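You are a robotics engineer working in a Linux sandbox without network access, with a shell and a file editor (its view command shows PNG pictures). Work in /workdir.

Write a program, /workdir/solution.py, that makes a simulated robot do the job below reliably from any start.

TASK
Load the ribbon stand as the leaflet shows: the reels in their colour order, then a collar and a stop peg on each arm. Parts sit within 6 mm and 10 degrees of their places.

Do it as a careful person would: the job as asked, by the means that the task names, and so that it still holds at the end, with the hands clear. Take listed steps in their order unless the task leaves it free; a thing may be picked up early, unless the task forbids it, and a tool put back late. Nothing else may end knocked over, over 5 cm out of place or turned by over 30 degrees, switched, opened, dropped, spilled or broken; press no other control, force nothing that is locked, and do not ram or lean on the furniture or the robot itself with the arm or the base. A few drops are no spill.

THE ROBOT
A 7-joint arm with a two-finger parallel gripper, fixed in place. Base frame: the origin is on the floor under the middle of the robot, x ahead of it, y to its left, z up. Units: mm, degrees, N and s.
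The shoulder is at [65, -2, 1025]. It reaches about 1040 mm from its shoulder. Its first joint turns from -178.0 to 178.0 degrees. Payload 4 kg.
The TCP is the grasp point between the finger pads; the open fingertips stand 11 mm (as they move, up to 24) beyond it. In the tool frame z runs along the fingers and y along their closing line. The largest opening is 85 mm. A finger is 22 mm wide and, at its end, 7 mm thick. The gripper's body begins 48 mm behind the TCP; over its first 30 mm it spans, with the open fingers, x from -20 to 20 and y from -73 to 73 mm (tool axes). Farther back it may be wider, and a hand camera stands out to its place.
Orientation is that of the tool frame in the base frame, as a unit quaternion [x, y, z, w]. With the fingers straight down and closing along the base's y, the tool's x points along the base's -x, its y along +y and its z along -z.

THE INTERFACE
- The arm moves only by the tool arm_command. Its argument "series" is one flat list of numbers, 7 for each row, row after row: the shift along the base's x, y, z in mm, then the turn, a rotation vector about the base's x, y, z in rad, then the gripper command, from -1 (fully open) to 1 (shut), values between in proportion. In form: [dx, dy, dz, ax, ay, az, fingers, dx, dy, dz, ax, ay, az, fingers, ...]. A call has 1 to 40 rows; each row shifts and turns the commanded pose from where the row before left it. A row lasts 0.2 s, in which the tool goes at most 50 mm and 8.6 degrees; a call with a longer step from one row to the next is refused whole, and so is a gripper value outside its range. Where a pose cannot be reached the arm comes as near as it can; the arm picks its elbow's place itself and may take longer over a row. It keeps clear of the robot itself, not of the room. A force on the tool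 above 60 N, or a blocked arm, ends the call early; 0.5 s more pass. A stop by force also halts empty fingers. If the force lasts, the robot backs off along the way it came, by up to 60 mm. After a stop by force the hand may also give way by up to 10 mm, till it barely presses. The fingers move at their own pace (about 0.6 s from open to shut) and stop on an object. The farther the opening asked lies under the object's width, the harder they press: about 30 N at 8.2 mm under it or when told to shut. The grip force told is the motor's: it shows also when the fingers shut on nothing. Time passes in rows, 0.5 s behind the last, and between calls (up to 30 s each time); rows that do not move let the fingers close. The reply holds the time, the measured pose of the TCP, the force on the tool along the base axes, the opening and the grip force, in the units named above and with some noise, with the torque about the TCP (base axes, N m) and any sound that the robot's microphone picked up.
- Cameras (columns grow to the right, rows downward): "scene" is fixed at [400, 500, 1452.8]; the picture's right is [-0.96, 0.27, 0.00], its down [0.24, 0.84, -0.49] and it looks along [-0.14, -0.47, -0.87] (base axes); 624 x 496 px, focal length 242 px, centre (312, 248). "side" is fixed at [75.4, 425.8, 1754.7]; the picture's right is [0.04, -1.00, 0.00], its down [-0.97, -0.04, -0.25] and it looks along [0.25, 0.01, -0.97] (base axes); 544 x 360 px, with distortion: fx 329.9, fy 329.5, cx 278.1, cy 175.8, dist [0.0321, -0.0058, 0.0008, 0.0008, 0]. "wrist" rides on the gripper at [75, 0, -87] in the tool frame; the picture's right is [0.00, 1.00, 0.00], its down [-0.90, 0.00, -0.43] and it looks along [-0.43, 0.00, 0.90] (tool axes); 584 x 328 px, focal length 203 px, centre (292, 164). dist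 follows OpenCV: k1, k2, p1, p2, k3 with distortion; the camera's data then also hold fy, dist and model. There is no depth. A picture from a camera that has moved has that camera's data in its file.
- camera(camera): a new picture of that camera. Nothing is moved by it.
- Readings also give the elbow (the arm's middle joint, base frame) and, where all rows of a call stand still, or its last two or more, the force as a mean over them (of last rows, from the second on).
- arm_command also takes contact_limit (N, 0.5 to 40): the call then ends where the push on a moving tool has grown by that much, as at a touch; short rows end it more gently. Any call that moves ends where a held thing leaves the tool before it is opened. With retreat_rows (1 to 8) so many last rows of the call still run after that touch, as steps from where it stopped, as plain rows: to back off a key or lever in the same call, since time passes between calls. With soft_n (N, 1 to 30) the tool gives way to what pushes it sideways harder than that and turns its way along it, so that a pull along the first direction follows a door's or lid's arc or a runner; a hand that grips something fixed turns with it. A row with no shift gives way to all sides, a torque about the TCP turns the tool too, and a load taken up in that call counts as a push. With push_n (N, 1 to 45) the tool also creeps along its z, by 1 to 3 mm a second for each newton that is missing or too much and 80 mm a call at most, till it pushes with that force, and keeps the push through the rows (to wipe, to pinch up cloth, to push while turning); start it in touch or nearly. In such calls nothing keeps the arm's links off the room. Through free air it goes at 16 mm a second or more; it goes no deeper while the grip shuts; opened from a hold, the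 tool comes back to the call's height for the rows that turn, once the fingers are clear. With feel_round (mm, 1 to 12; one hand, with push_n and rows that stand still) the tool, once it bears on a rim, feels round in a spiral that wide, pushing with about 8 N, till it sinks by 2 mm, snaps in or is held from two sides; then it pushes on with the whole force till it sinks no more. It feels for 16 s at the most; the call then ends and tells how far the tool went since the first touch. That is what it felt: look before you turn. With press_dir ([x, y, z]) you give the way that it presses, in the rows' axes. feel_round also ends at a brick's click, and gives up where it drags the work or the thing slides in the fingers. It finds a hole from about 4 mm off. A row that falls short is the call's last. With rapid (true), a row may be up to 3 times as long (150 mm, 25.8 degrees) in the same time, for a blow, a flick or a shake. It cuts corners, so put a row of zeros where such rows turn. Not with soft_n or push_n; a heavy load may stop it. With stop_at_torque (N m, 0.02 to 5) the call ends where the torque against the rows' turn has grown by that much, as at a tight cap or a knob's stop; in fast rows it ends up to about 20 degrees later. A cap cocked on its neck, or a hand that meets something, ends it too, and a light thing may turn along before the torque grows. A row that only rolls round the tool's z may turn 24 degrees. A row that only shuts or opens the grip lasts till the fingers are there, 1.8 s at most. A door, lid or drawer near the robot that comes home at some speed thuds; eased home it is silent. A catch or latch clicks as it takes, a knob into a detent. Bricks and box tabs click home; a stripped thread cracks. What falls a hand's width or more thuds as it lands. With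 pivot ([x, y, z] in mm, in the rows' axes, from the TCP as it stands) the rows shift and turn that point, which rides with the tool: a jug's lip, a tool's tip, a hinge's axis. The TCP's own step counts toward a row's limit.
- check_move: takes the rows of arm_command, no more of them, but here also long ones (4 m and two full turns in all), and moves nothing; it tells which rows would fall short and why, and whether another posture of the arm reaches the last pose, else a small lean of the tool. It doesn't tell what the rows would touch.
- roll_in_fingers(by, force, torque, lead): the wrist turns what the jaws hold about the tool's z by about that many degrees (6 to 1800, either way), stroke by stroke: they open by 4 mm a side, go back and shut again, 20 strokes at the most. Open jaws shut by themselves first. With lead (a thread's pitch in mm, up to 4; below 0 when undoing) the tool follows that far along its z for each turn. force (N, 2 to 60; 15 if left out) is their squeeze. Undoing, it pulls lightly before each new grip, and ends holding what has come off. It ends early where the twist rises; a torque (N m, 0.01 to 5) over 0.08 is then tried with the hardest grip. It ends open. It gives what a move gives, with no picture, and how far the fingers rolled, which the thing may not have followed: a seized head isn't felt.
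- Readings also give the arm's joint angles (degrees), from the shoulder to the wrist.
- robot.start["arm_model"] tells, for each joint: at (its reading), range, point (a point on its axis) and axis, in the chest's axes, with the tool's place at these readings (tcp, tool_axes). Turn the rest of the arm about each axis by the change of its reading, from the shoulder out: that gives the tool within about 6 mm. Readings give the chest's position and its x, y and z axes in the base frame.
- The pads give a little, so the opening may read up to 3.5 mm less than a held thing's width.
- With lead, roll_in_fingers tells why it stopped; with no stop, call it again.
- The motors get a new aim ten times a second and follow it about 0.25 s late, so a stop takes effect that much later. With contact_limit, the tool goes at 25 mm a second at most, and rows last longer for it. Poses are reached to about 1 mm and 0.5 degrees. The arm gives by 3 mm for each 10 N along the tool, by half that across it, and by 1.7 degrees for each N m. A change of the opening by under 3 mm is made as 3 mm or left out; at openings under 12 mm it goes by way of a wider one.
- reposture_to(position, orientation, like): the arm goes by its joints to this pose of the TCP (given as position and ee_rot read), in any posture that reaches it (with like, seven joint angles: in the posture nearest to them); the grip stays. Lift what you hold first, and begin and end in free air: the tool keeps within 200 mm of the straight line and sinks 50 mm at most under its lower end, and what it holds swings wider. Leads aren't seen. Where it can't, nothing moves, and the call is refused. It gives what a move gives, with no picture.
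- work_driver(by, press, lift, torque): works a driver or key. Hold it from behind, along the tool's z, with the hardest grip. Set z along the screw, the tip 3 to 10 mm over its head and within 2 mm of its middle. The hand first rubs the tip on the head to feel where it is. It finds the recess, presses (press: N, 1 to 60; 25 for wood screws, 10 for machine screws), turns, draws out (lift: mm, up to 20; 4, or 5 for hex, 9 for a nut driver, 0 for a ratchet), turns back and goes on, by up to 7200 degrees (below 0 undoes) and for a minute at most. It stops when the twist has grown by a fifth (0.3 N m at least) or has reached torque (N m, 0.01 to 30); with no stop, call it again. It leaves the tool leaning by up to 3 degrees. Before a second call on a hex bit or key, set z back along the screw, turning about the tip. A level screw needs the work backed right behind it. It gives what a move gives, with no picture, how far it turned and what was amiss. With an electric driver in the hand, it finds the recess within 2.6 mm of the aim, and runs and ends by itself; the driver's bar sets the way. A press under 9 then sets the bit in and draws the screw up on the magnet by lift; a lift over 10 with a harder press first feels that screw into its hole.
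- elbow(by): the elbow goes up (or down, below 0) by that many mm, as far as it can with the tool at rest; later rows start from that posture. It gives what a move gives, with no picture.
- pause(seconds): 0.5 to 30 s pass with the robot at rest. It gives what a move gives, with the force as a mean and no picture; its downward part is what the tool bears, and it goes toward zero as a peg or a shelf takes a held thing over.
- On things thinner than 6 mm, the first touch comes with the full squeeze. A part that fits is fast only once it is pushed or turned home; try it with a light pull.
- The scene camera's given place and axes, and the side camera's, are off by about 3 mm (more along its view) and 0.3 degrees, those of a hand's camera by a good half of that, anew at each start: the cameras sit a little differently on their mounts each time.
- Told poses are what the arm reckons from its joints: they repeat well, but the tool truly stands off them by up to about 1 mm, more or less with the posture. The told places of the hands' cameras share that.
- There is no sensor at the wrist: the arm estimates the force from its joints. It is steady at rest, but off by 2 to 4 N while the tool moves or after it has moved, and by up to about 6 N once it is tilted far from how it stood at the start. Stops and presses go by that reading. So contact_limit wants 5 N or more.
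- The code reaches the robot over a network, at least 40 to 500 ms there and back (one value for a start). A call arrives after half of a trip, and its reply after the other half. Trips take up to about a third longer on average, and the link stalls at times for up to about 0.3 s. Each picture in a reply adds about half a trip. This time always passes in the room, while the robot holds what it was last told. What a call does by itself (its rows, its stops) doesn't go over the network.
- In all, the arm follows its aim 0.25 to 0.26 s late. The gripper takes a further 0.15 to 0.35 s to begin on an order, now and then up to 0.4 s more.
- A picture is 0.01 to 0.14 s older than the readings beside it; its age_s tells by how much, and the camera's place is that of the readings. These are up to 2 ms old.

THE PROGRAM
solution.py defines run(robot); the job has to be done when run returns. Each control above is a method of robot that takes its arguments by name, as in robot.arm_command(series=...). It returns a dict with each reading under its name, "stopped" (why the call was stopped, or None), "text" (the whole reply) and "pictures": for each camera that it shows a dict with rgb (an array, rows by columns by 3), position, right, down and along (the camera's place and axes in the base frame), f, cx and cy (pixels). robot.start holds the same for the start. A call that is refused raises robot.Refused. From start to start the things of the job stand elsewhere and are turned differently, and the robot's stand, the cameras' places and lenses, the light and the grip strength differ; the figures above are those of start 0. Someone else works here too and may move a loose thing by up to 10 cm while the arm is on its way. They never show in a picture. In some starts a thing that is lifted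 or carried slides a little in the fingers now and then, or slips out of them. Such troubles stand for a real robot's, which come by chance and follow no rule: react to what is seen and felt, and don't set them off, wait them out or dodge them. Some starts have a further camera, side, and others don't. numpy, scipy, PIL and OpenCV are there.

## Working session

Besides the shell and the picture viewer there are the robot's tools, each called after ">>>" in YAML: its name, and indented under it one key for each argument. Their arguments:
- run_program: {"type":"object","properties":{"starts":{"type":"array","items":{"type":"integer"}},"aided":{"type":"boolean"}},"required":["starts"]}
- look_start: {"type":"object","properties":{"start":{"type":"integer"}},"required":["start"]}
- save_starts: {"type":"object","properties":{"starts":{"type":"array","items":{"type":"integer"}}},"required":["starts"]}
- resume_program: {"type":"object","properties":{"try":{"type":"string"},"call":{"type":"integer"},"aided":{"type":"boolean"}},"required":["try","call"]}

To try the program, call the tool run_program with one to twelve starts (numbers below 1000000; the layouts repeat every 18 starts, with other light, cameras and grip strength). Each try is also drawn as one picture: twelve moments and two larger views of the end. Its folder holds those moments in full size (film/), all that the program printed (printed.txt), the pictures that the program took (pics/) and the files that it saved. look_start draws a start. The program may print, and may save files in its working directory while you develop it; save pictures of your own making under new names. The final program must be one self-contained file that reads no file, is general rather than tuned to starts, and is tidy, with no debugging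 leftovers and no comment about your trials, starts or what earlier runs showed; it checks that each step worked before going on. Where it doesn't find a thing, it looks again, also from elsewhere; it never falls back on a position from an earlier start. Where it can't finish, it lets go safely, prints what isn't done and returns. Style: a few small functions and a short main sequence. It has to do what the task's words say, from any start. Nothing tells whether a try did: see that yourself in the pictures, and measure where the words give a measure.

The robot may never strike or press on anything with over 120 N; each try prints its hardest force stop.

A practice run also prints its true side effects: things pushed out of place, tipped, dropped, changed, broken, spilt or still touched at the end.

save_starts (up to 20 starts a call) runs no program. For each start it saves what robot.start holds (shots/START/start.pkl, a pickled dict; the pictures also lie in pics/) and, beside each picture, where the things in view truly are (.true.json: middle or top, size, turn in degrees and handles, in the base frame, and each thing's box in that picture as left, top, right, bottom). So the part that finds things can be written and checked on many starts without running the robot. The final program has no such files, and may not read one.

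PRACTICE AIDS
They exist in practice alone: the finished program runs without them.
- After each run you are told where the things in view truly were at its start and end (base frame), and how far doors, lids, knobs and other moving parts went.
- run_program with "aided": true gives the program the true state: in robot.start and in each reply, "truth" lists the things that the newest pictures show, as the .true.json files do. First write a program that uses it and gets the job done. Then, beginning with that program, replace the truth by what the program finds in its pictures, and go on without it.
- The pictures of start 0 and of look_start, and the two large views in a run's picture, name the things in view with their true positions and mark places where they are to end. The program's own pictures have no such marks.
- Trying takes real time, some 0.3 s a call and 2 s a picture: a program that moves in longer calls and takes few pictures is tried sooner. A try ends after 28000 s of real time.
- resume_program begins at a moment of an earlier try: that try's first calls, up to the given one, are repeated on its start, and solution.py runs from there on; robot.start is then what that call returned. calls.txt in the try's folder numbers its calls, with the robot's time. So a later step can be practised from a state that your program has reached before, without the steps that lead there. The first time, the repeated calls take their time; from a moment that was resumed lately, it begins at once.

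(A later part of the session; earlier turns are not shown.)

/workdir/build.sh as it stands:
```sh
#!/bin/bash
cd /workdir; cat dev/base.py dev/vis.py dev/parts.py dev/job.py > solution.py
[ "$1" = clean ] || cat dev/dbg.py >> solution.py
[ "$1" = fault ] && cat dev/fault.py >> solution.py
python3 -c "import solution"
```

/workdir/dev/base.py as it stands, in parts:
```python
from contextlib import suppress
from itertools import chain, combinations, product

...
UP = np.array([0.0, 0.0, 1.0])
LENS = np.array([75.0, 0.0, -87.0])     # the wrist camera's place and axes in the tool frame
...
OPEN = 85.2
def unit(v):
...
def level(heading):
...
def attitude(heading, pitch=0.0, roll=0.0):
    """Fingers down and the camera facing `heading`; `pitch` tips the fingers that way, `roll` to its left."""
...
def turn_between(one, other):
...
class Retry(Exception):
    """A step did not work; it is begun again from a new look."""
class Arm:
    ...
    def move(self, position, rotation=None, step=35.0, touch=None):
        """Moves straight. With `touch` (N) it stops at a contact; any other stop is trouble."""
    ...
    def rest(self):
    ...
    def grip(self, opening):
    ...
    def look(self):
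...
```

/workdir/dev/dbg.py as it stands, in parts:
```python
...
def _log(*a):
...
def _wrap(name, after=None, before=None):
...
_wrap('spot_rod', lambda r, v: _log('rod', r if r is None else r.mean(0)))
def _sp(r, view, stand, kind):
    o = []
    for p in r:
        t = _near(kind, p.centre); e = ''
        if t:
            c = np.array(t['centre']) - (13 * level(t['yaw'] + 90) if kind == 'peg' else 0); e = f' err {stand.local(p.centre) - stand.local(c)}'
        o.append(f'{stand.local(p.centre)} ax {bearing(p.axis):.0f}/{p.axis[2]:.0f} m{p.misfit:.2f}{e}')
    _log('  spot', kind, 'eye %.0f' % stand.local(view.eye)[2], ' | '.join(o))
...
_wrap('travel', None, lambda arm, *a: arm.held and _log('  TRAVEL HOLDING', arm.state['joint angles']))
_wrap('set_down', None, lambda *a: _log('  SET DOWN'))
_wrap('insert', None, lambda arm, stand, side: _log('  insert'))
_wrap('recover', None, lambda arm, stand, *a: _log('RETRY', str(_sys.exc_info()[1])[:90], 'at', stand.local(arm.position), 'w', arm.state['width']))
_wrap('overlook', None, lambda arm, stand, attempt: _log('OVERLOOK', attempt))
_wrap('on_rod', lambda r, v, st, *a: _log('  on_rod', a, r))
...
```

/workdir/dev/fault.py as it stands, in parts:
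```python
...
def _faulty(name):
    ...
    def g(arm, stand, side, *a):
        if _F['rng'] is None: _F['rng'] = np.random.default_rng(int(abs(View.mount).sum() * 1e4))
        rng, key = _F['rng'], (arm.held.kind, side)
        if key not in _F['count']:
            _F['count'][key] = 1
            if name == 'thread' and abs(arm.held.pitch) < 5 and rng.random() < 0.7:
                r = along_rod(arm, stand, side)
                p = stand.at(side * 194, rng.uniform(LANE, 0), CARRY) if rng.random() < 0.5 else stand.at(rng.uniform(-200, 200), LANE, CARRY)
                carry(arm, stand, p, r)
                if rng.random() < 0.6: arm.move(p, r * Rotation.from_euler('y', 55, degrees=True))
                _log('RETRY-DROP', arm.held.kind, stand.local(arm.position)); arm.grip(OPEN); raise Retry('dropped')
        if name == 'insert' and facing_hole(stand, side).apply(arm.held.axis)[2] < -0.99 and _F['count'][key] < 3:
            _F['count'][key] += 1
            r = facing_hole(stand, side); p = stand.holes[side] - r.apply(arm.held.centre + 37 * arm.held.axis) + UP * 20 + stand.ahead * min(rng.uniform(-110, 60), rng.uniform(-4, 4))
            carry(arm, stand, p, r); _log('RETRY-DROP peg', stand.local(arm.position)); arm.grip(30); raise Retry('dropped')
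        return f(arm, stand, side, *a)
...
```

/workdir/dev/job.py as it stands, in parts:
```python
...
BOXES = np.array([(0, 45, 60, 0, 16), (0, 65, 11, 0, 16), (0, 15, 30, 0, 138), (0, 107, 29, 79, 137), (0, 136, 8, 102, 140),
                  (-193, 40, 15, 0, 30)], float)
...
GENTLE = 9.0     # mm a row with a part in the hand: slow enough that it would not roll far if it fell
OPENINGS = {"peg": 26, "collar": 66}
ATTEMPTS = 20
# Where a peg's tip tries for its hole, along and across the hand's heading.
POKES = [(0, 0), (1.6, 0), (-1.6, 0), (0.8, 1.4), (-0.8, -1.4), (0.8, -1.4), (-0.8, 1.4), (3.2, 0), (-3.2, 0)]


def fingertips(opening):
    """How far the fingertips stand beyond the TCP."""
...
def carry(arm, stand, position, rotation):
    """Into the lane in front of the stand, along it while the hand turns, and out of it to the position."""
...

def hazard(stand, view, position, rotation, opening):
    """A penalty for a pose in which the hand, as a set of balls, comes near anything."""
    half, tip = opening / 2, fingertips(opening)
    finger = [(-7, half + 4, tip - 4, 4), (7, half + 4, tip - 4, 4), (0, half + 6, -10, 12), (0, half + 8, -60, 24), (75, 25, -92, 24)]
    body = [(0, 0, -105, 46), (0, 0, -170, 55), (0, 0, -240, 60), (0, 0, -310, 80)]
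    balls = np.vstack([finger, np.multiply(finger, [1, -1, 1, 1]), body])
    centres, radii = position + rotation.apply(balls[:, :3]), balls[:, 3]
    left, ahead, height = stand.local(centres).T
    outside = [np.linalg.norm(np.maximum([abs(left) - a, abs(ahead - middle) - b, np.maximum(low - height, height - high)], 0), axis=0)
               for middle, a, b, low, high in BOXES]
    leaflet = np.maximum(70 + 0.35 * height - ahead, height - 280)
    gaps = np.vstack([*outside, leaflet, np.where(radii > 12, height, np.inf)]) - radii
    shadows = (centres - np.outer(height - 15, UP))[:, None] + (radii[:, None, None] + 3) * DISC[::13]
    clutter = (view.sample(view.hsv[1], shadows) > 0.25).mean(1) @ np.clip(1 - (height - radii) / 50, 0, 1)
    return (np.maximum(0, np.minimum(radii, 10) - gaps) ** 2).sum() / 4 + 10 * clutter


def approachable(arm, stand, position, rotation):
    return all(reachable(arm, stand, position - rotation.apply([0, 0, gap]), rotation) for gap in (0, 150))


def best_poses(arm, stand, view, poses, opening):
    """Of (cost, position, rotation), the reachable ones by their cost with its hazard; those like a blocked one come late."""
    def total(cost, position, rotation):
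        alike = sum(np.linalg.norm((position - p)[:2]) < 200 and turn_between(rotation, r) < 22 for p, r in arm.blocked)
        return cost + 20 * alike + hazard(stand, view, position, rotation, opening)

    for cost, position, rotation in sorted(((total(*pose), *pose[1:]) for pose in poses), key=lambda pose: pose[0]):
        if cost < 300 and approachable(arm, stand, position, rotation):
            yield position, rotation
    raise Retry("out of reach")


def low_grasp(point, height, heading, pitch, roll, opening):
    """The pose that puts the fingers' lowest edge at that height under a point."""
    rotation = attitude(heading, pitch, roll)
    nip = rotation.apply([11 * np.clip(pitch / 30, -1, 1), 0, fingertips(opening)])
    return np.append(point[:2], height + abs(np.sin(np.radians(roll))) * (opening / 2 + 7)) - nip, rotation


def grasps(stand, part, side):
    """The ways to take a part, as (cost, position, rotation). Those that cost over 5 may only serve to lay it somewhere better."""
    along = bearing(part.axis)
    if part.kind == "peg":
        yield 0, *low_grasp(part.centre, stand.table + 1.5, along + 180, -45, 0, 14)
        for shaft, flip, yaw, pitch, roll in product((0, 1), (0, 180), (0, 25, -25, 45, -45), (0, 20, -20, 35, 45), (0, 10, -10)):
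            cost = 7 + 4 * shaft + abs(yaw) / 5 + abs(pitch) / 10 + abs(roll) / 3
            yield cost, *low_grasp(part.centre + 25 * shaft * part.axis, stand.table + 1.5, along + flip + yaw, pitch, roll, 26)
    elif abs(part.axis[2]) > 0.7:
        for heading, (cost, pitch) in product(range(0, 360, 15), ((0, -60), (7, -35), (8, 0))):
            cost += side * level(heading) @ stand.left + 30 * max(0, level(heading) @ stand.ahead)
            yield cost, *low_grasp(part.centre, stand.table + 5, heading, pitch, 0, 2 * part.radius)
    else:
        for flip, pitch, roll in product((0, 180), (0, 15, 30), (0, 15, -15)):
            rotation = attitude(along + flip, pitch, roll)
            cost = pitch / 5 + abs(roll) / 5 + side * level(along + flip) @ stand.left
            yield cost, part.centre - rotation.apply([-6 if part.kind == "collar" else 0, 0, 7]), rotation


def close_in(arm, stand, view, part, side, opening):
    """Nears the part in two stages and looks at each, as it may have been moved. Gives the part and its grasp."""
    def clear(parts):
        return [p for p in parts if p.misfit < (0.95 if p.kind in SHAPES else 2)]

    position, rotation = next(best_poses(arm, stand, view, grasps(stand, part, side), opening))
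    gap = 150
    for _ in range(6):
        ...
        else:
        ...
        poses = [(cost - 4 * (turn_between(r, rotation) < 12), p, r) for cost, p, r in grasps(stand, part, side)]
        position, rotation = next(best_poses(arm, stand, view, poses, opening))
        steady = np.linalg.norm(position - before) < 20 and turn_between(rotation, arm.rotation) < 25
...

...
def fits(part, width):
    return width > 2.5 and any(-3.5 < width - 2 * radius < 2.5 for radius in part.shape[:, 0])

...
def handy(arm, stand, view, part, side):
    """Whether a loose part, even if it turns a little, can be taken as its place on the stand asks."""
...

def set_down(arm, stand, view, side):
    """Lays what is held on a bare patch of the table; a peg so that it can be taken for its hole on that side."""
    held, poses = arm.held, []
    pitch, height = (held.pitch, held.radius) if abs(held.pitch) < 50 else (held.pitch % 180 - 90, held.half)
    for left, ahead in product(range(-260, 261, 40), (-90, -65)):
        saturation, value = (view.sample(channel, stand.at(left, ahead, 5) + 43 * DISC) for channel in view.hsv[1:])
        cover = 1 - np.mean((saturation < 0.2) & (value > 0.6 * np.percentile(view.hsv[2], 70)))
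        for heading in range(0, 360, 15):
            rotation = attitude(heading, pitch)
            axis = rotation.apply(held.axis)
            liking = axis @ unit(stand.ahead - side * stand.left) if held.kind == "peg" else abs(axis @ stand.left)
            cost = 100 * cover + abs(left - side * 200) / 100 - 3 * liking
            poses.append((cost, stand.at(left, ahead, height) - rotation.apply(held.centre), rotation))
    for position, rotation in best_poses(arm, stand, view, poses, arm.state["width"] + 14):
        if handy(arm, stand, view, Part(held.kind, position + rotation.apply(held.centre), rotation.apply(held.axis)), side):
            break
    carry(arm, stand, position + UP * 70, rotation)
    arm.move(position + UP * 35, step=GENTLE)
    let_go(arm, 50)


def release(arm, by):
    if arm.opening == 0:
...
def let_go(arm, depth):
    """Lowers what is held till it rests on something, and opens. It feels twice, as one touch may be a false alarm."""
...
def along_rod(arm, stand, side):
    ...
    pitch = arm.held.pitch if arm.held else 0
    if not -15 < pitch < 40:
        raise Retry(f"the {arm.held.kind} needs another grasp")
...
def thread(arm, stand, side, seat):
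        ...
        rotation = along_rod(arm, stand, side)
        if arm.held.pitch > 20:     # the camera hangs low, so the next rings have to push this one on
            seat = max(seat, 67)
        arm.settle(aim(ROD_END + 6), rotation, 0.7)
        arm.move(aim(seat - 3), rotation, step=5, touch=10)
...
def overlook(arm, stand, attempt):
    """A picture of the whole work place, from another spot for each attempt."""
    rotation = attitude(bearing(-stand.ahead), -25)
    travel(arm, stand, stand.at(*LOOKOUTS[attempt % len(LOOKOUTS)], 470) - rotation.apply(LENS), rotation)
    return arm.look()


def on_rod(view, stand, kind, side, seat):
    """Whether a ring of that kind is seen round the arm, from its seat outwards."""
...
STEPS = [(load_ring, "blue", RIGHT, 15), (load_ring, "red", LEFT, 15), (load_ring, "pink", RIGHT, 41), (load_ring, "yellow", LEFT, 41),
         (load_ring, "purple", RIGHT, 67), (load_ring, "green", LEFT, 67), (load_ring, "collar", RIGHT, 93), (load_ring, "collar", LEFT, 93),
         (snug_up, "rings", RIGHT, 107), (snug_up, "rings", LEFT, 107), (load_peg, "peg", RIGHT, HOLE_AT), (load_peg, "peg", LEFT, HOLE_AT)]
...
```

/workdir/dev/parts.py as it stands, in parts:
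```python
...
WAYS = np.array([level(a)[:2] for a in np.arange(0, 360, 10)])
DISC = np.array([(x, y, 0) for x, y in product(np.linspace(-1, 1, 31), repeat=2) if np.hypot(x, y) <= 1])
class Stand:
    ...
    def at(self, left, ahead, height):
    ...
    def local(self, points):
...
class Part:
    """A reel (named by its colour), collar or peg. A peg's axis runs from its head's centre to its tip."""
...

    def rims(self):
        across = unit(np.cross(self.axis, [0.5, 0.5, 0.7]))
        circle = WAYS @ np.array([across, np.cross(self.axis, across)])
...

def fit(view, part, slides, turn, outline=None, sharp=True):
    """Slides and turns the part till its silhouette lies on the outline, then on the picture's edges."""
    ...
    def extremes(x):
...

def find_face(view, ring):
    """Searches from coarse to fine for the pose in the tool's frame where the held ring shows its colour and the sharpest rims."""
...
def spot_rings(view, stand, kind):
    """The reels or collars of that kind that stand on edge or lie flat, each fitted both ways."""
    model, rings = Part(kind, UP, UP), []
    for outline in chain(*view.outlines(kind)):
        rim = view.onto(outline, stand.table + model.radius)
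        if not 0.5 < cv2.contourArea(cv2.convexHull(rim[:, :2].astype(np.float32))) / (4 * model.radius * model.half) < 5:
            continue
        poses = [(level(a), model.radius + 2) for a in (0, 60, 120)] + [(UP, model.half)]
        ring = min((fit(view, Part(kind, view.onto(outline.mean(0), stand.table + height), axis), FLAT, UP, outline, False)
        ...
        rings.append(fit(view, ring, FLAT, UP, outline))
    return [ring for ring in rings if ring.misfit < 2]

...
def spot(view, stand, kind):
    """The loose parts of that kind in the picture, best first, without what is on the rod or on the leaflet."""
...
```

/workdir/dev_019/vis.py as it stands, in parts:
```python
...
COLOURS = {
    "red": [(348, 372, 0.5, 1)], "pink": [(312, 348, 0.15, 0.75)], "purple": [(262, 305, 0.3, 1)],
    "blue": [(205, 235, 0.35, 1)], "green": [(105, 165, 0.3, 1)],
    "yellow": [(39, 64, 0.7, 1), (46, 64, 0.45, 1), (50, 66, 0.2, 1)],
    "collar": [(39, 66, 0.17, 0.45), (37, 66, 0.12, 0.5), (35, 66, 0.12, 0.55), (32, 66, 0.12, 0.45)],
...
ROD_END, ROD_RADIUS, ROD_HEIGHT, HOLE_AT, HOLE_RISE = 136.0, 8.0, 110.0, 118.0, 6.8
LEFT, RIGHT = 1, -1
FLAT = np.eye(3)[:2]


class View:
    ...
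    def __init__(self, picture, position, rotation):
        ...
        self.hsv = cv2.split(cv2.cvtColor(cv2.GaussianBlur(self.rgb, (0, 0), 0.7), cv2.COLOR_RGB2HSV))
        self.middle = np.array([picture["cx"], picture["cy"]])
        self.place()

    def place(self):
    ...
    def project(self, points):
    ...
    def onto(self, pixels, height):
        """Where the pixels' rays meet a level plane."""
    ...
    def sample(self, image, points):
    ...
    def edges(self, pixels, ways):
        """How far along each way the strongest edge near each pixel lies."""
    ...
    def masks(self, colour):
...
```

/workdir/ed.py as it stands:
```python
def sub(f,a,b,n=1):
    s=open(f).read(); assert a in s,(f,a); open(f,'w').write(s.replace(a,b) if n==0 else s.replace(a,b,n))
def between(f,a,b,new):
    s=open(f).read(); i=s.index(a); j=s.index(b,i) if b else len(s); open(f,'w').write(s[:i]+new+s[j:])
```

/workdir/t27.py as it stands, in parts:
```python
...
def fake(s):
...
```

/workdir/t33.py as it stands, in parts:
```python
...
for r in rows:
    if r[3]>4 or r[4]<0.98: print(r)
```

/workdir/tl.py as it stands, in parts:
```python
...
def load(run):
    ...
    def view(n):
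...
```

```bash
cd /workdir && python3 - <<'EOF'
from ed import *
between('dev/parts.py','def fit(view','def find_face','''def extremes(view, ring):
    """The pixels that bound the ring's silhouette in each of the WAYS."""
    pixels = view.project(ring.rims())
    return pixels[(pixels @ WAYS.T).argmax(0)]


def fit(view, ring, reach):
    """Slides and turns the ring on the table till its silhouette reaches that far in each of the WAYS."""
    def moved(x):
        return Part(ring.kind, ring.centre + [x[0], x[1], 0], Rotation.from_rotvec(UP * x[2] / 30).apply(ring.axis))

    found = least_squares(lambda x: np.r_[(extremes(view, moved(x)) * WAYS).sum(1) - reach, x / 200], np.ones(3),
                          loss="soft_l1", f_scale=0.5, diff_step=1e-3, ftol=1e-3, max_nfev=25)
    ring = moved(found.x)
    ring.misfit = np.abs(found.fun).mean()
    return ring


''')
between('dev/parts.py','        poses = [(level(a)','    return [ring for ring','''        corners = outline[(outline @ WAYS.T).argmax(0)]
        poses = [(level(a), model.radius + 2) for a in (0, 60, 120)] + [(UP, model.half)]
        ring = min((fit(view, Part(kind, view.onto(outline.mean(0), stand.table + height), axis), view.edges(corners, WAYS))
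                    for axis, height in poses), key=lambda ring: ring.misfit)
        ring = rough = fit(view, ring, (corners * WAYS).sum(1) + 0.5)
        for _ in range(3):
            ring = fit(view, ring, view.edges(extremes(view, ring), WAYS))
        ring.misfit = rough.misfit
        rings.append(ring)
''')
sub('dev/vis.py','FLAT = np.eye(3)[:2]\n','')
sub('dev/vis.py','''    "red": [(348, 372, 0.5, 1)], "pink": [(312, 348, 0.15, 0.75)], "purple": [(262, 305, 0.3, 1)],
    "blue": [(205, 235, 0.35, 1)], "green": [(105, 165, 0.3, 1)],
''','''    "red": [(348, 372, 0.5, 1)], "purple": [(262, 305, 0.3, 1)], "blue": [(205, 235, 0.35, 1)], "green": [(105, 165, 0.3, 1)],
    "pink": [(312, 348, 0.3, 0.75), (312, 348, 0.15, 0.75)],
''')
sub('t33.py',"    if r[3]>4 or r[4]<0.98: print(r)","    if (r[3]>4 or r[4]<0.98) and (r[2]<1.1 or r[3]<10): print(r[0],r[1],np.array(r[2:5]),*r[5:])")
EOF
time python3 t33.py $(ls runs | grep '^01[89]_')
```

```text
red 400 14 misfit [0.5  0.69 0.76] err [1.19 1.54 1.74] min cos 1.0
red 230 14 misfit [0.46 0.64 0.67] err [0.56 1.07 1.73] min cos 1.0
red 0 14 misfit [0.6  0.72 0.76] err [0.55 1.25 1.33] min cos 1.0
yellow 400 14 misfit [0.82 1.07 1.12] err [0.87 1.66 1.97] min cos 1.0
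yellow 230 14 misfit [0.77 0.96 1.02] err [0.88 1.76 2.02] min cos 0.999
yellow 0 14 misfit [0.72 0.97 1.06] err [0.72 1.53 1.68] min cos 1.0
green 400 14 misfit [1.14 1.45 1.69] err [1.04 1.58 2.13] min cos 1.0
green 230 14 misfit [0.55 0.8  0.9 ] err [0.7  1.37 1.44] min cos 1.0
green 0 14 misfit [0.36 0.41 0.41] err [0.73 1.41 1.5 ] min cos 1.0
blue 400 14 misfit [0.59 0.71 0.88] err [1.17 2.06 2.16] min cos 1.0
blue 230 14 misfit [0.23 0.31 0.35] err [0.79 1.28 1.38] min cos 1.0
blue 0 14 misfit [0.42 0.55 0.61] err [0.8  1.28 1.39] min cos 1.0
pink 400 15 misfit [0.28 0.44 0.57] err [1.09 1.76 2.14] min cos 0.926
pink 230 15 misfit [0.23 0.32 0.34] err [0.69 1.03 1.1 ] min cos 0.903
pink 0 15 misfit [0.44 0.58 0.63] err [0.59 1.06 1.48] min cos 0.898
purple 400 15 misfit [0.9  1.15 1.17] err [1.07 1.43 1.68] min cos 1.0
purple 230 15 misfit [0.29 0.42 0.63] err [0.79 1.09 1.33] min cos 1.0
purple 0 15 misfit [0.41 0.55 0.78] err [0.89 1.32 1.34] min cos 0.999
collar 400 104 misfit [0.77 1.59 1.99] err [ 88.17 216.81 270.63] min cos 0.0
collar 230 53 misfit [0.46 1.71 2.  ] err [  1.27 221.44 268.65] min cos 0.0
collar 0 31 misfit [0.35 0.71 1.84] err [  0.79   1.73 136.77] min cos 0.124
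collar 473 [ 0.64 78.14  0.9 ] 018_start10 201
collar 472 [  1.01 215.5    0.01] 018_start10 228
collar 469 [  1.09 185.16   0.1 ] 018_start12 196
collar 473 [0.43 5.   0.94] 018_start5 202
collar 473 [  0.97 155.82   0.36] 018_start5 202
collar 473 [  1.09 267.67   0.  ] 018_start5 202
collar 473 [  0.8  185.74   0.99] 018_start5 225
collar 473 [  1.02 111.22   0.02] 018_start5 225
collar 471 [  0.69 267.04   0.43] 018_start6 188
collar 471 [ 0.8  83.63  0.  ] 018_start6 188
collar 471 [  0.95 159.19   0.24] 018_start6 188
collar 471 [0.26 4.46 1.  ] 018_start6 212
collar 471 [  0.78 184.98   0.74] 018_start6 212
collar 471 [  0.87 238.98   0.04] 018_start6 212
collar 471 [  0.99 184.57   0.6 ] 018_start6 212
collar 471 [  1.09 175.49   1.  ] 018_start6 212
collar 268 [  0.65 212.68   0.47] 018_start8 221
collar 472 [ 0.49 53.75  0.05] 019_start27 192
collar 472 [  0.59 113.27   1.  ] 019_start27 192
collar 472 [ 0.76 77.1   0.67] 019_start27 192
collar 472 [ 0.82 50.66  0.04] 019_start27 192
collar 472 [  0.92 266.24   0.41] 019_start27 192
collar 472 [  0.73 199.23   0.  ] 019_start27 215
collar 472 [  0.82 187.92   0.18] 019_start27 215
collar 470 [  0.82 186.07   0.5 ] 019_start29 222
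collar 470 [  1.05 205.3    0.97] 019_start29 222
pink 471 [0.57 1.89 0.93] 019_start31 112
pink 278 [0.34 0.85 0.9 ] 019_start31 116
pink 196 [0.3  1.03 0.9 ] 019_start31 118
collar 471 [  0.71 194.52   1.  ] 019_start31 208
collar 267 [  0.93 223.56   0.16] 019_start31 238
collar 474 [  0.52 156.36   0.92] 019_start33 217
collar 474 [  0.55 113.57   0.02] 019_start33 217
collar 474 [  0.59 114.71   0.74] 019_start33 217
collar 474 [  0.83 194.16   1.  ] 019_start33 217
collar 474 [ 0.96 49.46  1.  ] 019_start33 217
collar 474 [  1.09 190.54   0.8 ] 019_start33 217
collar 266 [  0.76 214.61   0.18] 019_start34 232
collar 266 [  0.71 218.78   0.18] 019_start35 225
collar 267 [  0.59 157.83   0.  ] 019_start40 216
collar 267 [  1.03 208.81   0.23] 019_start40 216
real	0m53.952s
user	0m53.982s
sys	0m0.320s
```

```bash
cd /workdir && cat > t34.py <<'EOF'
from tl import *
import re
rows=[];ims=[]
for run in sys.argv[1:]:
    st,N,view=load(run)
    for l in open(f'runs/{run}/log.txt'):
        m=re.match(r'\[(\d+) \d+s\]\s+spot (collar) eye (\d+)',l)
        if not m: continue
        n=max(k for k in N if k<=int(m[1])); v=view(n); kind=m[2]
        T=[np.array(t['centre']) for t in v.truth if 'collar' in t['name']]
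        M=v.masks('collar')
        for p in spot(v,st,kind):
            e=min(np.linalg.norm((p.centre-t)[:2]) for t in T)
            sil=np.zeros(M[0].shape,np.uint8); cv2.fillConvexPoly(sil,cv2.convexHull(np.int32(v.project(p.rims()))),1)
            rows.append((e>10,int(m[3]),p.misfit,M[-1][sil>0].mean(),M[1][sil>0].mean(),np.median(v.hsv[0][sil>0])))
            if e>10 and p.misfit<0.9:
                q=v.project(p.centre).astype(int); rgb=np.pad(np.clip(v.rgb,0,255).astype(np.uint8),((50,50),(50,50),(0,0)))
                ims.append(cv2.resize(rgb[q[1]+25:q[1]+75,q[0]+25:q[0]+75],(150,150)))
R=np.array(rows,float)
for f in (0,1):
    S=R[R[:,0]==f]; print(f,len(S)); print(np.percentile(S[:,2:],[0,5,50,95,100],axis=0).T)
while len(ims)%8: ims.append(ims[0]*0)
cv2.imwrite('v/a.png',np.vstack([np.hstack(ims[i:i+8]) for i in range(0,len(ims),8)])[...,::-1])
EOF
time python3 t34.py $(ls runs | grep '^01[89]_')
```

```text
0 98
[[ 0.13  0.18  0.31  0.53  0.71]
 [ 0.83  0.9   0.99  1.    1.  ]
 [ 0.65  0.67  0.87  0.94  0.96]
 [38.06 38.61 39.75 40.75 41.64]]
1 90
[[  0.49   0.59   1.24   1.9    2.  ]
 [  0.15   0.24   0.4    0.62   0.83]
 [  0.     0.     0.     0.01   0.08]
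 [ 33.44  33.65  34.71  35.06 200.01]]
real	0m42.232s
user	0m42.374s
sys	0m0.128s
```

View /workdir/v/a.png

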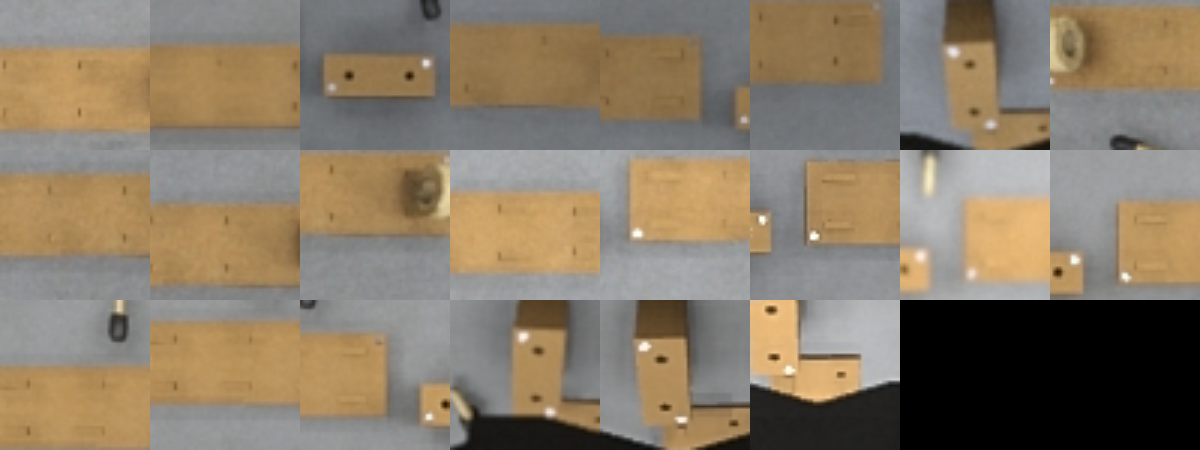

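```bash
cd /workdir && python3 - <<'EOF'
from ed import *
P='dev/parts.py'; J='dev/job.py'
sub(P,'''        ring.misfit = rough.misfit
        rings.append(ring)
    return [ring for ring in rings if ring.misfit < 2]
''','''        ring.misfit = rough.misfit
        if ring.misfit < 2 and np.mean(view.sample(core, 0.75 * ring.rims() + 0.25 * ring.centre) > 0.5) > 0.15:
            rings.append(ring)
    return rings
''')
sub(P,'''    model, rings = Part(kind, UP, UP), []
''','''    model, rings = Part(kind, UP, UP), []
    core = np.float32(view.masks(kind)[:2].max(0))
''')
sub(P,'''    def rims(self):
''','''    def distance(self, points):
        along = (points - self.centre) @ self.axis
        across = np.linalg.norm(np.cross(points - self.centre, self.axis), axis=1)
        return np.hypot(np.maximum(abs(along) - self.half, 0), np.maximum(across - self.radius, 0))

    def rims(self):
''')
between(J,'def hazard(','def approachable','''def hazard(stand, view, position, rotation, opening):
    """A penalty for a pose in which the hand, as a set of balls, comes near anything, there or on its way in."""
    half, tip = opening / 2, fingertips(opening)
    finger = [(-7, half + 4, tip - 4, 4), (7, half + 4, tip - 4, 4), (0, half + 6, -10, 12), (0, half + 10, -32, 12)]
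    finger += [(x, y, z - back, 24) for x, y, z in ((0, half + 8, -60), (75, 25, -92)) for back in (0, 45, 90)]
    body = [(0, 0, -105, 46), (0, 0, -170, 55), (0, 0, -240, 60), (0, 0, -310, 80)]
    balls = np.vstack([finger, np.multiply(finger, [1, -1, 1, 1]), body])
    centres, radii = position + rotation.apply(balls[:, :3]), balls[:, 3]
    left, ahead, height = stand.local(centres).T
    boxes = [np.linalg.norm(np.maximum([abs(left) - a, abs(ahead - middle) - b, np.maximum(low - height, height - high)], 0), axis=0)
             for middle, a, b, low, high in BOXES]
    rings = [ring.distance(centres) for ring in view.rings]
    leaflet = np.maximum(70 + 0.35 * height - ahead, height - 280)
    gaps = np.vstack([*boxes, *rings, leaflet, np.where(radii > 12, height, np.inf)]) - radii
    shadows = (centres - np.outer(height - 15, UP))[:, None] + (radii[:, None, None] + 3) * DISC[::13]
    clutter = (view.sample(view.hsv[1], shadows) > 0.25).mean(1) @ np.clip(1 - (height - radii) / 50, 0, 1)
    return (np.maximum(0, np.minimum(radii, 10) - gaps) ** 2).sum() / 4 + 10 * clutter


''')
between(J,'def best_poses(','def low_grasp','''def best_poses(arm, stand, view, poses, opening, count=1):
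    """Of (cost, position, rotation), the best few within reach, by their cost and hazard; those like a blocked one come late."""
    def total(cost, position, rotation):
        alike = sum(np.linalg.norm((position - p)[:2]) < 200 and turn_between(rotation, r) < 22 for p, r in arm.blocked)
        leaning_back = max(0, -rotation.apply(UP) @ stand.ahead - 0.3)
        return cost + 20 * alike + 20 * leaning_back + hazard(stand, view, position, rotation, opening)

    ranked = sorted(((total(*pose), *pose[1:]) for pose in poses), key=lambda pose: pose[0])
    best = list(islice((pose for cost, *pose in ranked if cost < 300 and approachable(arm, stand, *pose)), count))
    if not best:
        raise Retry("out of reach")
    return best


''')
sub('dev/base.py','import chain, combinations, product','import chain, combinations, islice, product')
sub(J,'next(best_poses(arm, stand, view, grasps(stand, part, side), opening))','best_poses(arm, stand, view, grasps(stand, part, side), opening)[0]')
sub(J,'next(best_poses(arm, stand, view, poses, opening))','best_poses(arm, stand, view, poses, opening)[0]')
between(J,'        for heading, (cost, pitch) in product(range(0, 360, 15)','def close_in','''        for heading, (cost, pitch) in product(range(0, 360, 15), FLAT_GRASPS):
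            yield cost, *low_grasp(part.centre, stand.table + 4, heading, pitch, 0, 2 * part.radius)
    else:
        for flip, pitch, roll in product((0, 180), (0, 15, 30, -30, 45, -45), (0, 15, -15)):
            rotation = attitude(along + flip, pitch, roll)
            cost = abs(pitch) / 4 + abs(roll) / 5 + side * level(along + flip) @ stand.left
            yield cost, part.centre - rotation.apply([-6 if part.kind == "collar" else 0, 0, 7]), rotation


''')
sub(J,'''ATTEMPTS = 20
''','''ATTEMPTS = 20
# Cost and pitch for taking a ring that lies flat. Taken aslant, it can be stood on its edge with the opposite slant.
FLAT_GRASPS = [(0, -45), (1, 45), (2, 35), (3, -55), (8, 0), (9, -20), (9, 20)]
''')
sub(J,'''    position, rotation = best_poses(arm, stand, view, grasps''','''    view.rings = [ring for ring in view.rings if ring.kind != part.kind or np.linalg.norm(ring.centre - part.centre) > 10]
    position, rotation = best_poses(arm, stand, view, grasps''')
sub(J,'-3.5 < width - 2 * radius < 2.5 for','-3.5 < width - 2 * radius < 2 + radius / 7 for')
between(J,'def set_down(','def release','''def set_down(arm, stand, view, side):
    """Lays what is held on a bare patch of the table where it is handy; a ring on its edge if the grasp allows."""
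    held, poses = arm.held, []
    pitch, height = (held.pitch, held.radius) if abs(held.pitch) < 60 else (held.pitch % 180 - 90, held.half)
    for left, ahead in product(range(-260, 261, 40), (-90, -65, -35)):
        saturation, value = (view.sample(channel, stand.at(left, ahead, 5) + 43 * DISC) for channel in view.hsv[1:])
        cover = 1 - np.mean((saturation < 0.2) & (value > 0.6 * np.percentile(view.hsv[2], 70)))
        for heading in range(0, 360, 15):
            rotation = attitude(heading, pitch)
            axis = rotation.apply(held.axis)
            liking = axis @ unit(stand.ahead - side * stand.left) if held.kind == "peg" else abs(axis @ stand.left)
            cost = 100 * cover + abs(left - side * 200) / 100 - 3 * liking + turn_between(rotation, arm.rotation) / 120
            poses.append((cost, stand.at(left, ahead, height) - rotation.apply(held.centre), rotation))
    best = best_poses(arm, stand, view, poses, arm.state["width"] + 14, 120)
    position, rotation = next(((p, r) for p, r in best
                               if handy(arm, stand, view, Part(held.kind, p + r.apply(held.centre), r.apply(held.axis)), side)), best[0])
    carry(arm, stand, position + UP * 70, rotation)
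    arm.move(position + UP * 35, step=GENTLE)
    let_go(arm, 50)


''')
sub(J,'if not -15 < pitch < 40:','if not -15 < pitch < 22:')
sub(J,'''        if arm.held.pitch > 20:     # the camera hangs low, so the next rings have to push this one on
            seat = max(seat, 67)
''','')
sub(J,'''    """A picture of the whole work place, from another spot for each attempt."""''','''    """A picture of the whole work place with its loose rings, from another spot for each attempt."""''')
sub(J,'''- rotation.apply(LENS), rotation)
    return arm.look()
''','''- rotation.apply(LENS), rotation)
    view = arm.look()
    view.rings = [ring for kind in RINGS for ring in spot(view, stand, kind)]
    return view
''')
sub('dev/vis.py','''        self.middle = np.array([picture["cx"], picture["cy"]])
''','''        self.middle = np.array([picture["cx"], picture["cy"]])
        self.rings = []         # the loose rings, where they have been looked for
''')
sub('dev/vis.py','LEFT, RIGHT = 1, -1\n','RINGS = ("red", "yellow", "green", "blue", "pink", "purple", "collar")\nLEFT, RIGHT = 1, -1\n')
sub('dev/dbg.py','''def _sp(r, view, stand, kind):
    o = []''','''def _sp(r, view, stand, kind):
    o = []
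    if _sys._getframe(2).f_code.co_name in ('overlook', '<listcomp>'): return''')
sub('dev/dbg.py',"_wrap('overlook', None, lambda","_wrap('overlook', lambda v, arm, stand, *a: _log('  rings', [(r.kind, *stand.local(r.centre).round().astype(int).tolist()) for r in v.rings if abs(stand.local(r.centre)[1] + 166) > 8 or r.axis[2] > .5], len(v.rings)), lambda")
sub('dev/dbg.py',"_wrap('set_down', None,","_wrap('carry', None, lambda arm, st, p, r: _log('  carry to', st.local(p), 'z', st.local(r.apply(UP) + st.foot) * 100, 'x', st.local(r.apply([1, 0, 0]) + st.foot) * 100))\n_wrap('set_down', None,")
F='dev/fault.py'
sub(F,"arm.grip(OPEN); raise Retry('dropped')","arm.grip(OPEN); arm.rest(); arm.grip(0); raise Retry('dropped')")
sub(F,"rng.random() < 0.7:","rng.random() < 0.55:")
sub(F,"if rng.random() < 0.6: arm.move","if rng.random() < 0.8: arm.move")
sub(F,"_F['count'][key] < 3:","_F['count'][key] < 2 and rng.random() < 0.5:")
EOF
grep -n "percentile(view.hsv\[2\], 70)" dev/*.py; ./build.sh fault
cat > t35.py <<'EOF'
# offline: choice of grasps in normal views and for flat rings
from t27 import *
import re
for run in ('018_start6','018_start10'):
    st,N,view=load(run); arm=fake(int(run.split('t')[-1]))
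    L=open(f'runs/{run}/log.txt').read()
    looks=[max(k for k in N if k<=int(m)) for m in re.findall(r'\[(\d+) \d+s\]\s+spot \w+ eye 4',L)]
    for n,(a,kind,side,seat) in zip(looks,STEPS[:8]+STEPS[10:]):
        v=view(n); t0=time.time(); v.rings=[r for k in RINGS for r in spot(v,st,k)]; t1=time.time()-t0; c=len(v.rings)
        part=sorted(spot(v,st,kind),key=lambda p: p.misfit - side * st.local(p.centre)[0] / 500)[0]
        v.rings=[r for r in v.rings if r.kind!=kind or np.linalg.norm(r.centre-part.centre)>10]
        p,r=best_poses(arm,st,v,grasps(st,part,side),OPENINGS.get(kind,OPEN))[0]
        print(run,kind,c,'%.1fs'%t1,st.local(p),r.as_euler('ZXY',degrees=True).round(),'hazard %.1f'%hazard(st,v,p,r,OPENINGS.get(kind,OPEN)))
EOF
python3 t35.py
```

```text
dev/job.py:194:        cover = 1 - np.mean((saturation < 0.2) & (value > 0.6 * np.percentile(view.hsv[2], 70)))
dev/job.py:341:    return head.max() < 0.55 * np.percentile(view.hsv[2], 70)
018_start6 blue 9 0.9s [-211.09 -164.56   38.  ] [135.   0. 180.] hazard 0.0
018_start6 red 8 1.0s [ 153.8  -164.44   38.  ] [ -45.    0. -180.] hazard 0.0
018_start6 pink 6 1.1s [ 211.49 -165.63   38.  ] [132.   0. 180.] hazard 0.0
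018_start6 yellow 5 1.1s [-152.94 -165.42   38.  ] [ -45.    0. -180.] hazard 0.0
018_start6 purple 4 1.1s [ -95.59 -164.76   38.  ] [135.   0. 180.] hazard 0.0
018_start6 green 3 1.1s [  95.19 -164.72   38.  ] [ -45.    0. -180.] hazard 0.0
018_start6 collar 2 1.1s [-275.1  -161.83   29.  ] [145.   0. 180.] hazard 4.7
018_start6 collar 1 1.3s [ 277.16 -167.68   29.  ] [-41.   0. 180.] hazard 1.8
018_start6 peg 0 0.9s [ -38.32 -135.76   25.05] [ 60.   0. 180.] hazard 0.0
018_start6 peg 0 1.2s [122.81 -46.47  26.14] [ 40.   0. 160.] hazard 0.0
018_start10 blue 8 1.2s [-212.23 -164.02   38.  ] [135.   0. 180.] hazard 0.2
018_start10 red 7 1.2s [ 153.16 -165.22   38.  ] [ -45.    0. -180.] hazard 0.0
018_start10 pink 7 1.2s [ 211.56 -164.54   38.  ] [133.   0. 180.] hazard 0.0
018_start10 yellow 5 1.3s [-153.19 -164.98   38.  ] [ -44.    0. -180.] hazard 0.0
018_start10 purple 5 1.1s [ -95.71 -164.41   38.  ] [135.   0. 180.] hazard 0.0
018_start10 green 3 1.4s [  94.62 -164.38   38.  ] [ -45.    0. -180.] hazard 0.0
018_start10 collar 2 1.3s [-277.3 -163.4   29. ] [141.   0. 180.] hazard 4.7
018_start10 collar 1 1.4s [ 274.64 -163.1    29.  ] [ -47.    0. -180.] hazard 2.8
018_start10 peg 0 1.3s [-210.46  -42.11   26.14] [ 180.    0. -160.] hazard 0.0
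018_start10 peg 0 1.6s [-185.8   -91.93   26.25] [ -60.    0. -135.] hazard 0.3
```

```bash
cd /workdir && python3 - <<'EOF'
from ed import *
sub('dev/job.py',"if ring.kind != part.kind or np.linalg.norm(ring.centre - part.centre) > 10]","if np.linalg.norm(ring.centre - part.centre) > part.radius]")
EOF
cat > t35.py <<'EOF'
# offline: choice of grasps in normal views
from t27 import *
import re
for run in sys.argv[1:]:
    st,N,view=load(run); arm=fake(int(run.split('t')[-1]))
    L=open(f'runs/{run}/log.txt').read()
    for m,kind,side in re.findall(r"\[(\d+) \d+s\]\s+on_rod \('(\w+)', (-?1)",L):
        n=max(k for k in N if k<=int(m)); side=int(side)
        v=view(n); v.rings=[r for k in RINGS for r in spot(v,st,k)]
        T=[np.array(t['centre']) for t in v.truth if 'reel' in t['name'] or 'collar' in t['name']]
        for i,r in enumerate(v.rings):
            e=min(np.linalg.norm(r.centre-t) for t in T)
            if e>8: print('   false',run,n,r.kind,st.local(r.centre).round(),'m%.1f e%.0f'%(r.misfit,e),r.axis[2])
        S=spot(v,st,kind)
        if not S: print('none',run,n,kind); continue
        part=sorted(S,key=lambda p: p.misfit - side * st.local(p.centre)[0] / 500)[0]
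        v.rings=[r for r in v.rings if np.linalg.norm(r.centre-part.centre)>part.radius]
        p,r=best_poses(arm,st,v,grasps(st,part,side),OPENINGS.get(kind,OPEN))[0]; h=hazard(st,v,p,r,OPENINGS.get(kind,OPEN))
        if r.apply(UP)[2]>-0.999 or h>5 or side*r.apply([1,0,0])@st.left<0.9: print(run,kind,st.local(p),r.as_euler('ZXY',degrees=True).round(),'hazard %.1f'%h)
EOF
(python3 t35.py $(ls runs | grep '^018_') > v/o1.txt &  python3 t35.py $(ls runs | grep '^019_') > v/o2.txt; wait); cat v/o1.txt v/o2.txt
```

```text
   false 018_start10 99 collar [  96. -188.   22.] m0.7 e26 0.0
   false 018_start10 151 collar [  78. -159.   22.] m1.8 e20 0.0
   false 018_start12 45 collar [  97. -188.   22.] m0.8 e26 0.0
   false 018_start12 93 collar [  82. -162.   22.] m1.8 e18 0.0
   false 018_start12 118 collar [  84. -169.   22.] m1.8 e16 0.0
   false 018_start5 98 collar [  97. -185.   22.] m0.7 e22 0.0
   false 018_start5 124 collar [  85. -180.   22.] m1.3 e19 0.0
   false 018_start5 177 collar [  87. -173.   22.] m1.7 e14 0.0
   false 018_start6 45 collar [  81. -172.   22.] m1.3 e19 0.0
   false 018_start6 71 collar [  83. -167.   22.] m1.6 e16 0.0
   false 018_start7 71 collar [-170. -161.   22.] m2.0 e20 0.0
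   false 018_start7 95 collar [-173. -161.   22.] m1.3 e22 0.0
   false 018_start7 120 collar [-162. -162.   22.] m2.0 e13 0.0
   false 018_start8 91 collar [  77. -169.   22.] m1.8 e21 0.0
   false 019_start27 45 collar [  98. -186.   22.] m0.7 e23 0.0
   false 019_start27 96 collar [  75. -172.   22.] m1.4 e22 0.0
   false 019_start27 168 collar [  79. -174.   22.] m0.8 e20 0.0
   false 019_start29 45 collar [  74. -158.   22.] m1.5 e25 0.0
   false 019_start29 168 collar [  78. -163.   22.] m2.0 e20 0.0
   false 019_start31 68 collar [-175. -166.   22.] m1.4 e23 0.0
   false 019_start31 92 collar [-170. -165.   22.] m1.5 e19 0.0
   false 019_start31 112 collar [ 287. -165.    7.] m0.6 e25 1.0
   false 019_start31 136 collar [-174. -165.   22.] m1.1 e22 0.0
   false 019_start32 69 collar [  81. -167.   22.] m1.6 e17 0.0
   false 019_start32 120 collar [  78. -167.   22.] m1.6 e19 0.0
   false 019_start32 166 collar [ 286. -165.    7.] m0.5 e24 1.0
019_start32 purple [-172.08  -93.12   37.76] [135.  15. 180.] hazard 4.6
   false 019_start34 73 collar [  77. -166.   22.] m1.6 e21 0.0
   false 019_start34 178 collar [  79. -164.   22.] m1.3 e19 0.0
   false 019_start40 94 collar [-174. -167.   22.] m1.1 e24 0.0
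```

```bash
cd /workdir && ./build.sh fault
```

```text
(no output)
```

>>> run_program:
  starts: [0,6,10,17]
  aided: true

```text
start 0: the program ran to its end; ended at 742 s after 418 calls; force stops 0; side effects: ribbon green on the floor; picture: runs/021_start0/film.png
truly, at the start (base frame, mm): narrow ribbon reel middle [226.0, 499.0, 763.0], turned 130.0 degrees; narrow ribbon reel middle [443.0, 283.0, 763.0], turned 130.0 degrees; narrow ribbon reel middle [267.0, 458.0, 763.0], turned 130.0 degrees; narrow ribbon reel middle [484.0, 242.0, 763.0], turned 130.0 degrees; narrow ribbon reel middle [185.0, 540.0, 763.0], turned 130.0 degrees; narrow ribbon reel middle [402.0, 324.0, 763.0], turned 130.0 degrees; wooden collar middle [144.0, 581.0, 754.0], turned -49.0 degrees; stop peg middle [219.0, 417.0, 737.0], turned 17.0 degrees; wooden collar middle [525.0, 201.0, 754.0], turned -49.0 degrees; stop peg middle [582.0, 234.0, 737.0], turned 8.0 degrees
truly, at the end (base frame, mm): narrow ribbon reel middle [431.0, 528.0, 838.0], turned -135.0 degrees; narrow ribbon reel middle [413.0, 546.0, 838.0], turned 45.0 degrees; narrow ribbon reel middle [-266.0, 1056.0, 29.0], turned 136.0 degrees; narrow ribbon reel middle [471.0, 488.0, 838.0], turned 45.0 degrees; narrow ribbon reel middle [489.0, 469.0, 838.0], turned 45.0 degrees; narrow ribbon reel middle [508.0, 451.0, 838.0], turned -135.0 degrees; wooden collar middle [144.0, 581.0, 754.0], turned -49.0 degrees; stop peg middle [219.0, 417.0, 737.0], turned 17.0 degrees; wooden collar middle [525.0, 201.0, 754.0], turned -49.0 degrees; stop peg middle [582.0, 234.0, 737.0], turned 8.0 degrees
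truly, parts that move: light switch rocker turns from -7 (shut) to 7 (open) degrees: 7 at the start, 7 to 7 on the way, 7 at the end
Stopped: no green in sight
Not done: green on the left arm
Not done: collar on the right arm
Not done: collar on the left arm
Not done: rings on the right arm
Not done: rings on the left arm
Not done: peg on the right arm
Not done: peg on the left arm

start 6: the program ran to its end; ended at 1557 s after 798 calls; force stops 0; side effects: none; picture: runs/021_start6/film.png
truly, at the start (base frame, mm): narrow ribbon reel middle [191.0, 393.0, 763.0], turned 130.0 degrees; narrow ribbon reel middle [407.0, 177.0, 763.0], turned 130.0 degrees; narrow ribbon reel middle [232.0, 352.0, 763.0], turned 130.0 degrees; narrow ribbon reel middle [448.0, 136.0, 763.0], turned 130.0 degrees; narrow ribbon reel middle [150.0, 434.0, 763.0], turned 130.0 degrees; narrow ribbon reel middle [366.0, 218.0, 763.0], turned 130.0 degrees; wooden collar middle [109.0, 475.0, 754.0], turned -49.0 degrees; stop peg middle [355.0, 290.0, 737.0], turned -32.0 degrees; wooden collar middle [489.0, 95.0, 754.0], turned -49.0 degrees; stop peg middle [304.0, 461.0, 737.0], turned 134.0 degrees
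truly, at the end (base frame, mm): narrow ribbon reel middle [396.0, 421.0, 838.0], turned 45.0 degrees; narrow ribbon reel middle [378.0, 440.0, 838.0], turned 45.0 degrees; narrow ribbon reel middle [359.0, 458.0, 838.0], turned -135.0 degrees; narrow ribbon reel middle [436.0, 382.0, 838.0], turned -135.0 degrees; narrow ribbon reel middle [454.0, 363.0, 838.0], turned -135.0 degrees; narrow ribbon reel middle [473.0, 345.0, 838.0], turned 45.0 degrees; wooden collar middle [345.0, 472.0, 838.0], turned 45.0 degrees; stop peg middle [499.0, 318.0, 844.0], turned 57.0 degrees; wooden collar middle [487.0, 330.0, 838.0], turned -135.0 degrees; stop peg middle [332.0, 485.0, 844.0], turned 145.0 degrees
truly, parts that move: light switch rocker turns from -7 (shut) to 7 (open) degrees: 7 at the start, 7 to 7 on the way, 7 at the end

start 10: the program ran to its end; ended at 1078 s after 572 calls; force stops 0; side effects: none; picture: runs/021_start10/film.png
truly, at the start (base frame, mm): narrow ribbon reel middle [297.0, 570.0, 763.0], turned 130.0 degrees; narrow ribbon reel middle [513.0, 354.0, 763.0], turned 130.0 degrees; narrow ribbon reel middle [338.0, 529.0, 763.0], turned 130.0 degrees; narrow ribbon reel middle [554.0, 313.0, 763.0], turned 130.0 degrees; narrow ribbon reel middle [256.0, 611.0, 763.0], turned 130.0 degrees; narrow ribbon reel middle [472.0, 395.0, 763.0], turned 130.0 degrees; wooden collar middle [215.0, 652.0, 754.0], turned -49.0 degrees; stop peg middle [509.0, 263.0, 737.0], turned 79.0 degrees; wooden collar middle [595.0, 272.0, 754.0], turned -49.0 degrees; stop peg middle [628.0, 401.0, 737.0], turned 85.0 degrees
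truly, at the end (base frame, mm): narrow ribbon reel middle [502.0, 598.0, 838.0], turned -135.0 degrees; narrow ribbon reel middle [484.0, 617.0, 838.0], turned 45.0 degrees; narrow ribbon reel middle [465.0, 635.0, 838.0], turned 45.0 degrees; narrow ribbon reel middle [542.0, 559.0, 838.0], turned 45.0 degrees; narrow ribbon reel middle [560.0, 540.0, 838.0], turned 45.0 degrees; narrow ribbon reel middle [578.0, 522.0, 838.0], turned 45.0 degrees; wooden collar middle [451.0, 649.0, 838.0], turned -135.0 degrees; stop peg middle [438.0, 661.0, 844.0], turned 78.0 degrees; wooden collar middle [593.0, 508.0, 838.0], turned 45.0 degrees; stop peg middle [605.0, 494.0, 844.0], turned -170.0 degrees
truly, parts that move: light switch rocker turns from -7 (shut) to 7 (open) degrees: 7 at the start, 7 to 7 on the way, 7 at the end

start 17: the program ran to its end; ended at 1494 s after 726 calls; force stops 0; side effects: none; picture: runs/021_start17/film.png
truly, at the start (base frame, mm): narrow ribbon reel middle [262.0, 464.0, 763.0], turned 130.0 degrees; narrow ribbon reel middle [478.0, 247.0, 763.0], turned 130.0 degrees; narrow ribbon reel middle [303.0, 423.0, 763.0], turned 130.0 degrees; narrow ribbon reel middle [519.0, 206.0, 763.0], turned 130.0 degrees; narrow ribbon reel middle [221.0, 505.0, 763.0], turned 130.0 degrees; narrow ribbon reel middle [437.0, 288.0, 763.0], turned 130.0 degrees; wooden collar middle [180.0, 546.0, 754.0], turned -49.0 degrees; stop peg middle [404.0, 393.0, 737.0], turned 33.0 degrees; wooden collar middle [560.0, 165.0, 754.0], turned -49.0 degrees; stop peg middle [420.0, 229.0, 737.0], turned -45.0 degrees
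truly, at the end (base frame, mm): narrow ribbon reel middle [467.0, 492.0, 838.0], turned 45.0 degrees; narrow ribbon reel middle [448.0, 510.0, 838.0], turned 45.0 degrees; narrow ribbon reel middle [430.0, 529.0, 838.0], turned 45.0 degrees; narrow ribbon reel middle [506.0, 452.0, 838.0], turned -135.0 degrees; narrow ribbon reel middle [525.0, 434.0, 838.0], turned -135.0 degrees; narrow ribbon reel middle [543.0, 416.0, 838.0], turned 45.0 degrees; wooden collar middle [416.0, 543.0, 838.0], turned 45.0 degrees; stop peg middle [373.0, 352.0, 737.0], turned 50.0 degrees; wooden collar middle [557.0, 402.0, 838.0], turned 45.0 degrees; stop peg middle [570.0, 389.0, 844.0], turned 169.0 degrees; waxed holder block middle [688.0, 23.0, 746.0], turned 43.0 degrees; leaflet middle [622.0, 615.0, 863.0], turned -26.0 degrees; stick-on rosette middle [815.0, 115.0, 740.0], turned -45.0 degrees
truly, parts that move: light switch rocker turns from -7 (shut) to 7 (open) degrees: 7 at the start, 7 to 7 on the way, 7 at the end
Stopped: the fingers met something
Not done: peg on the left arm
```

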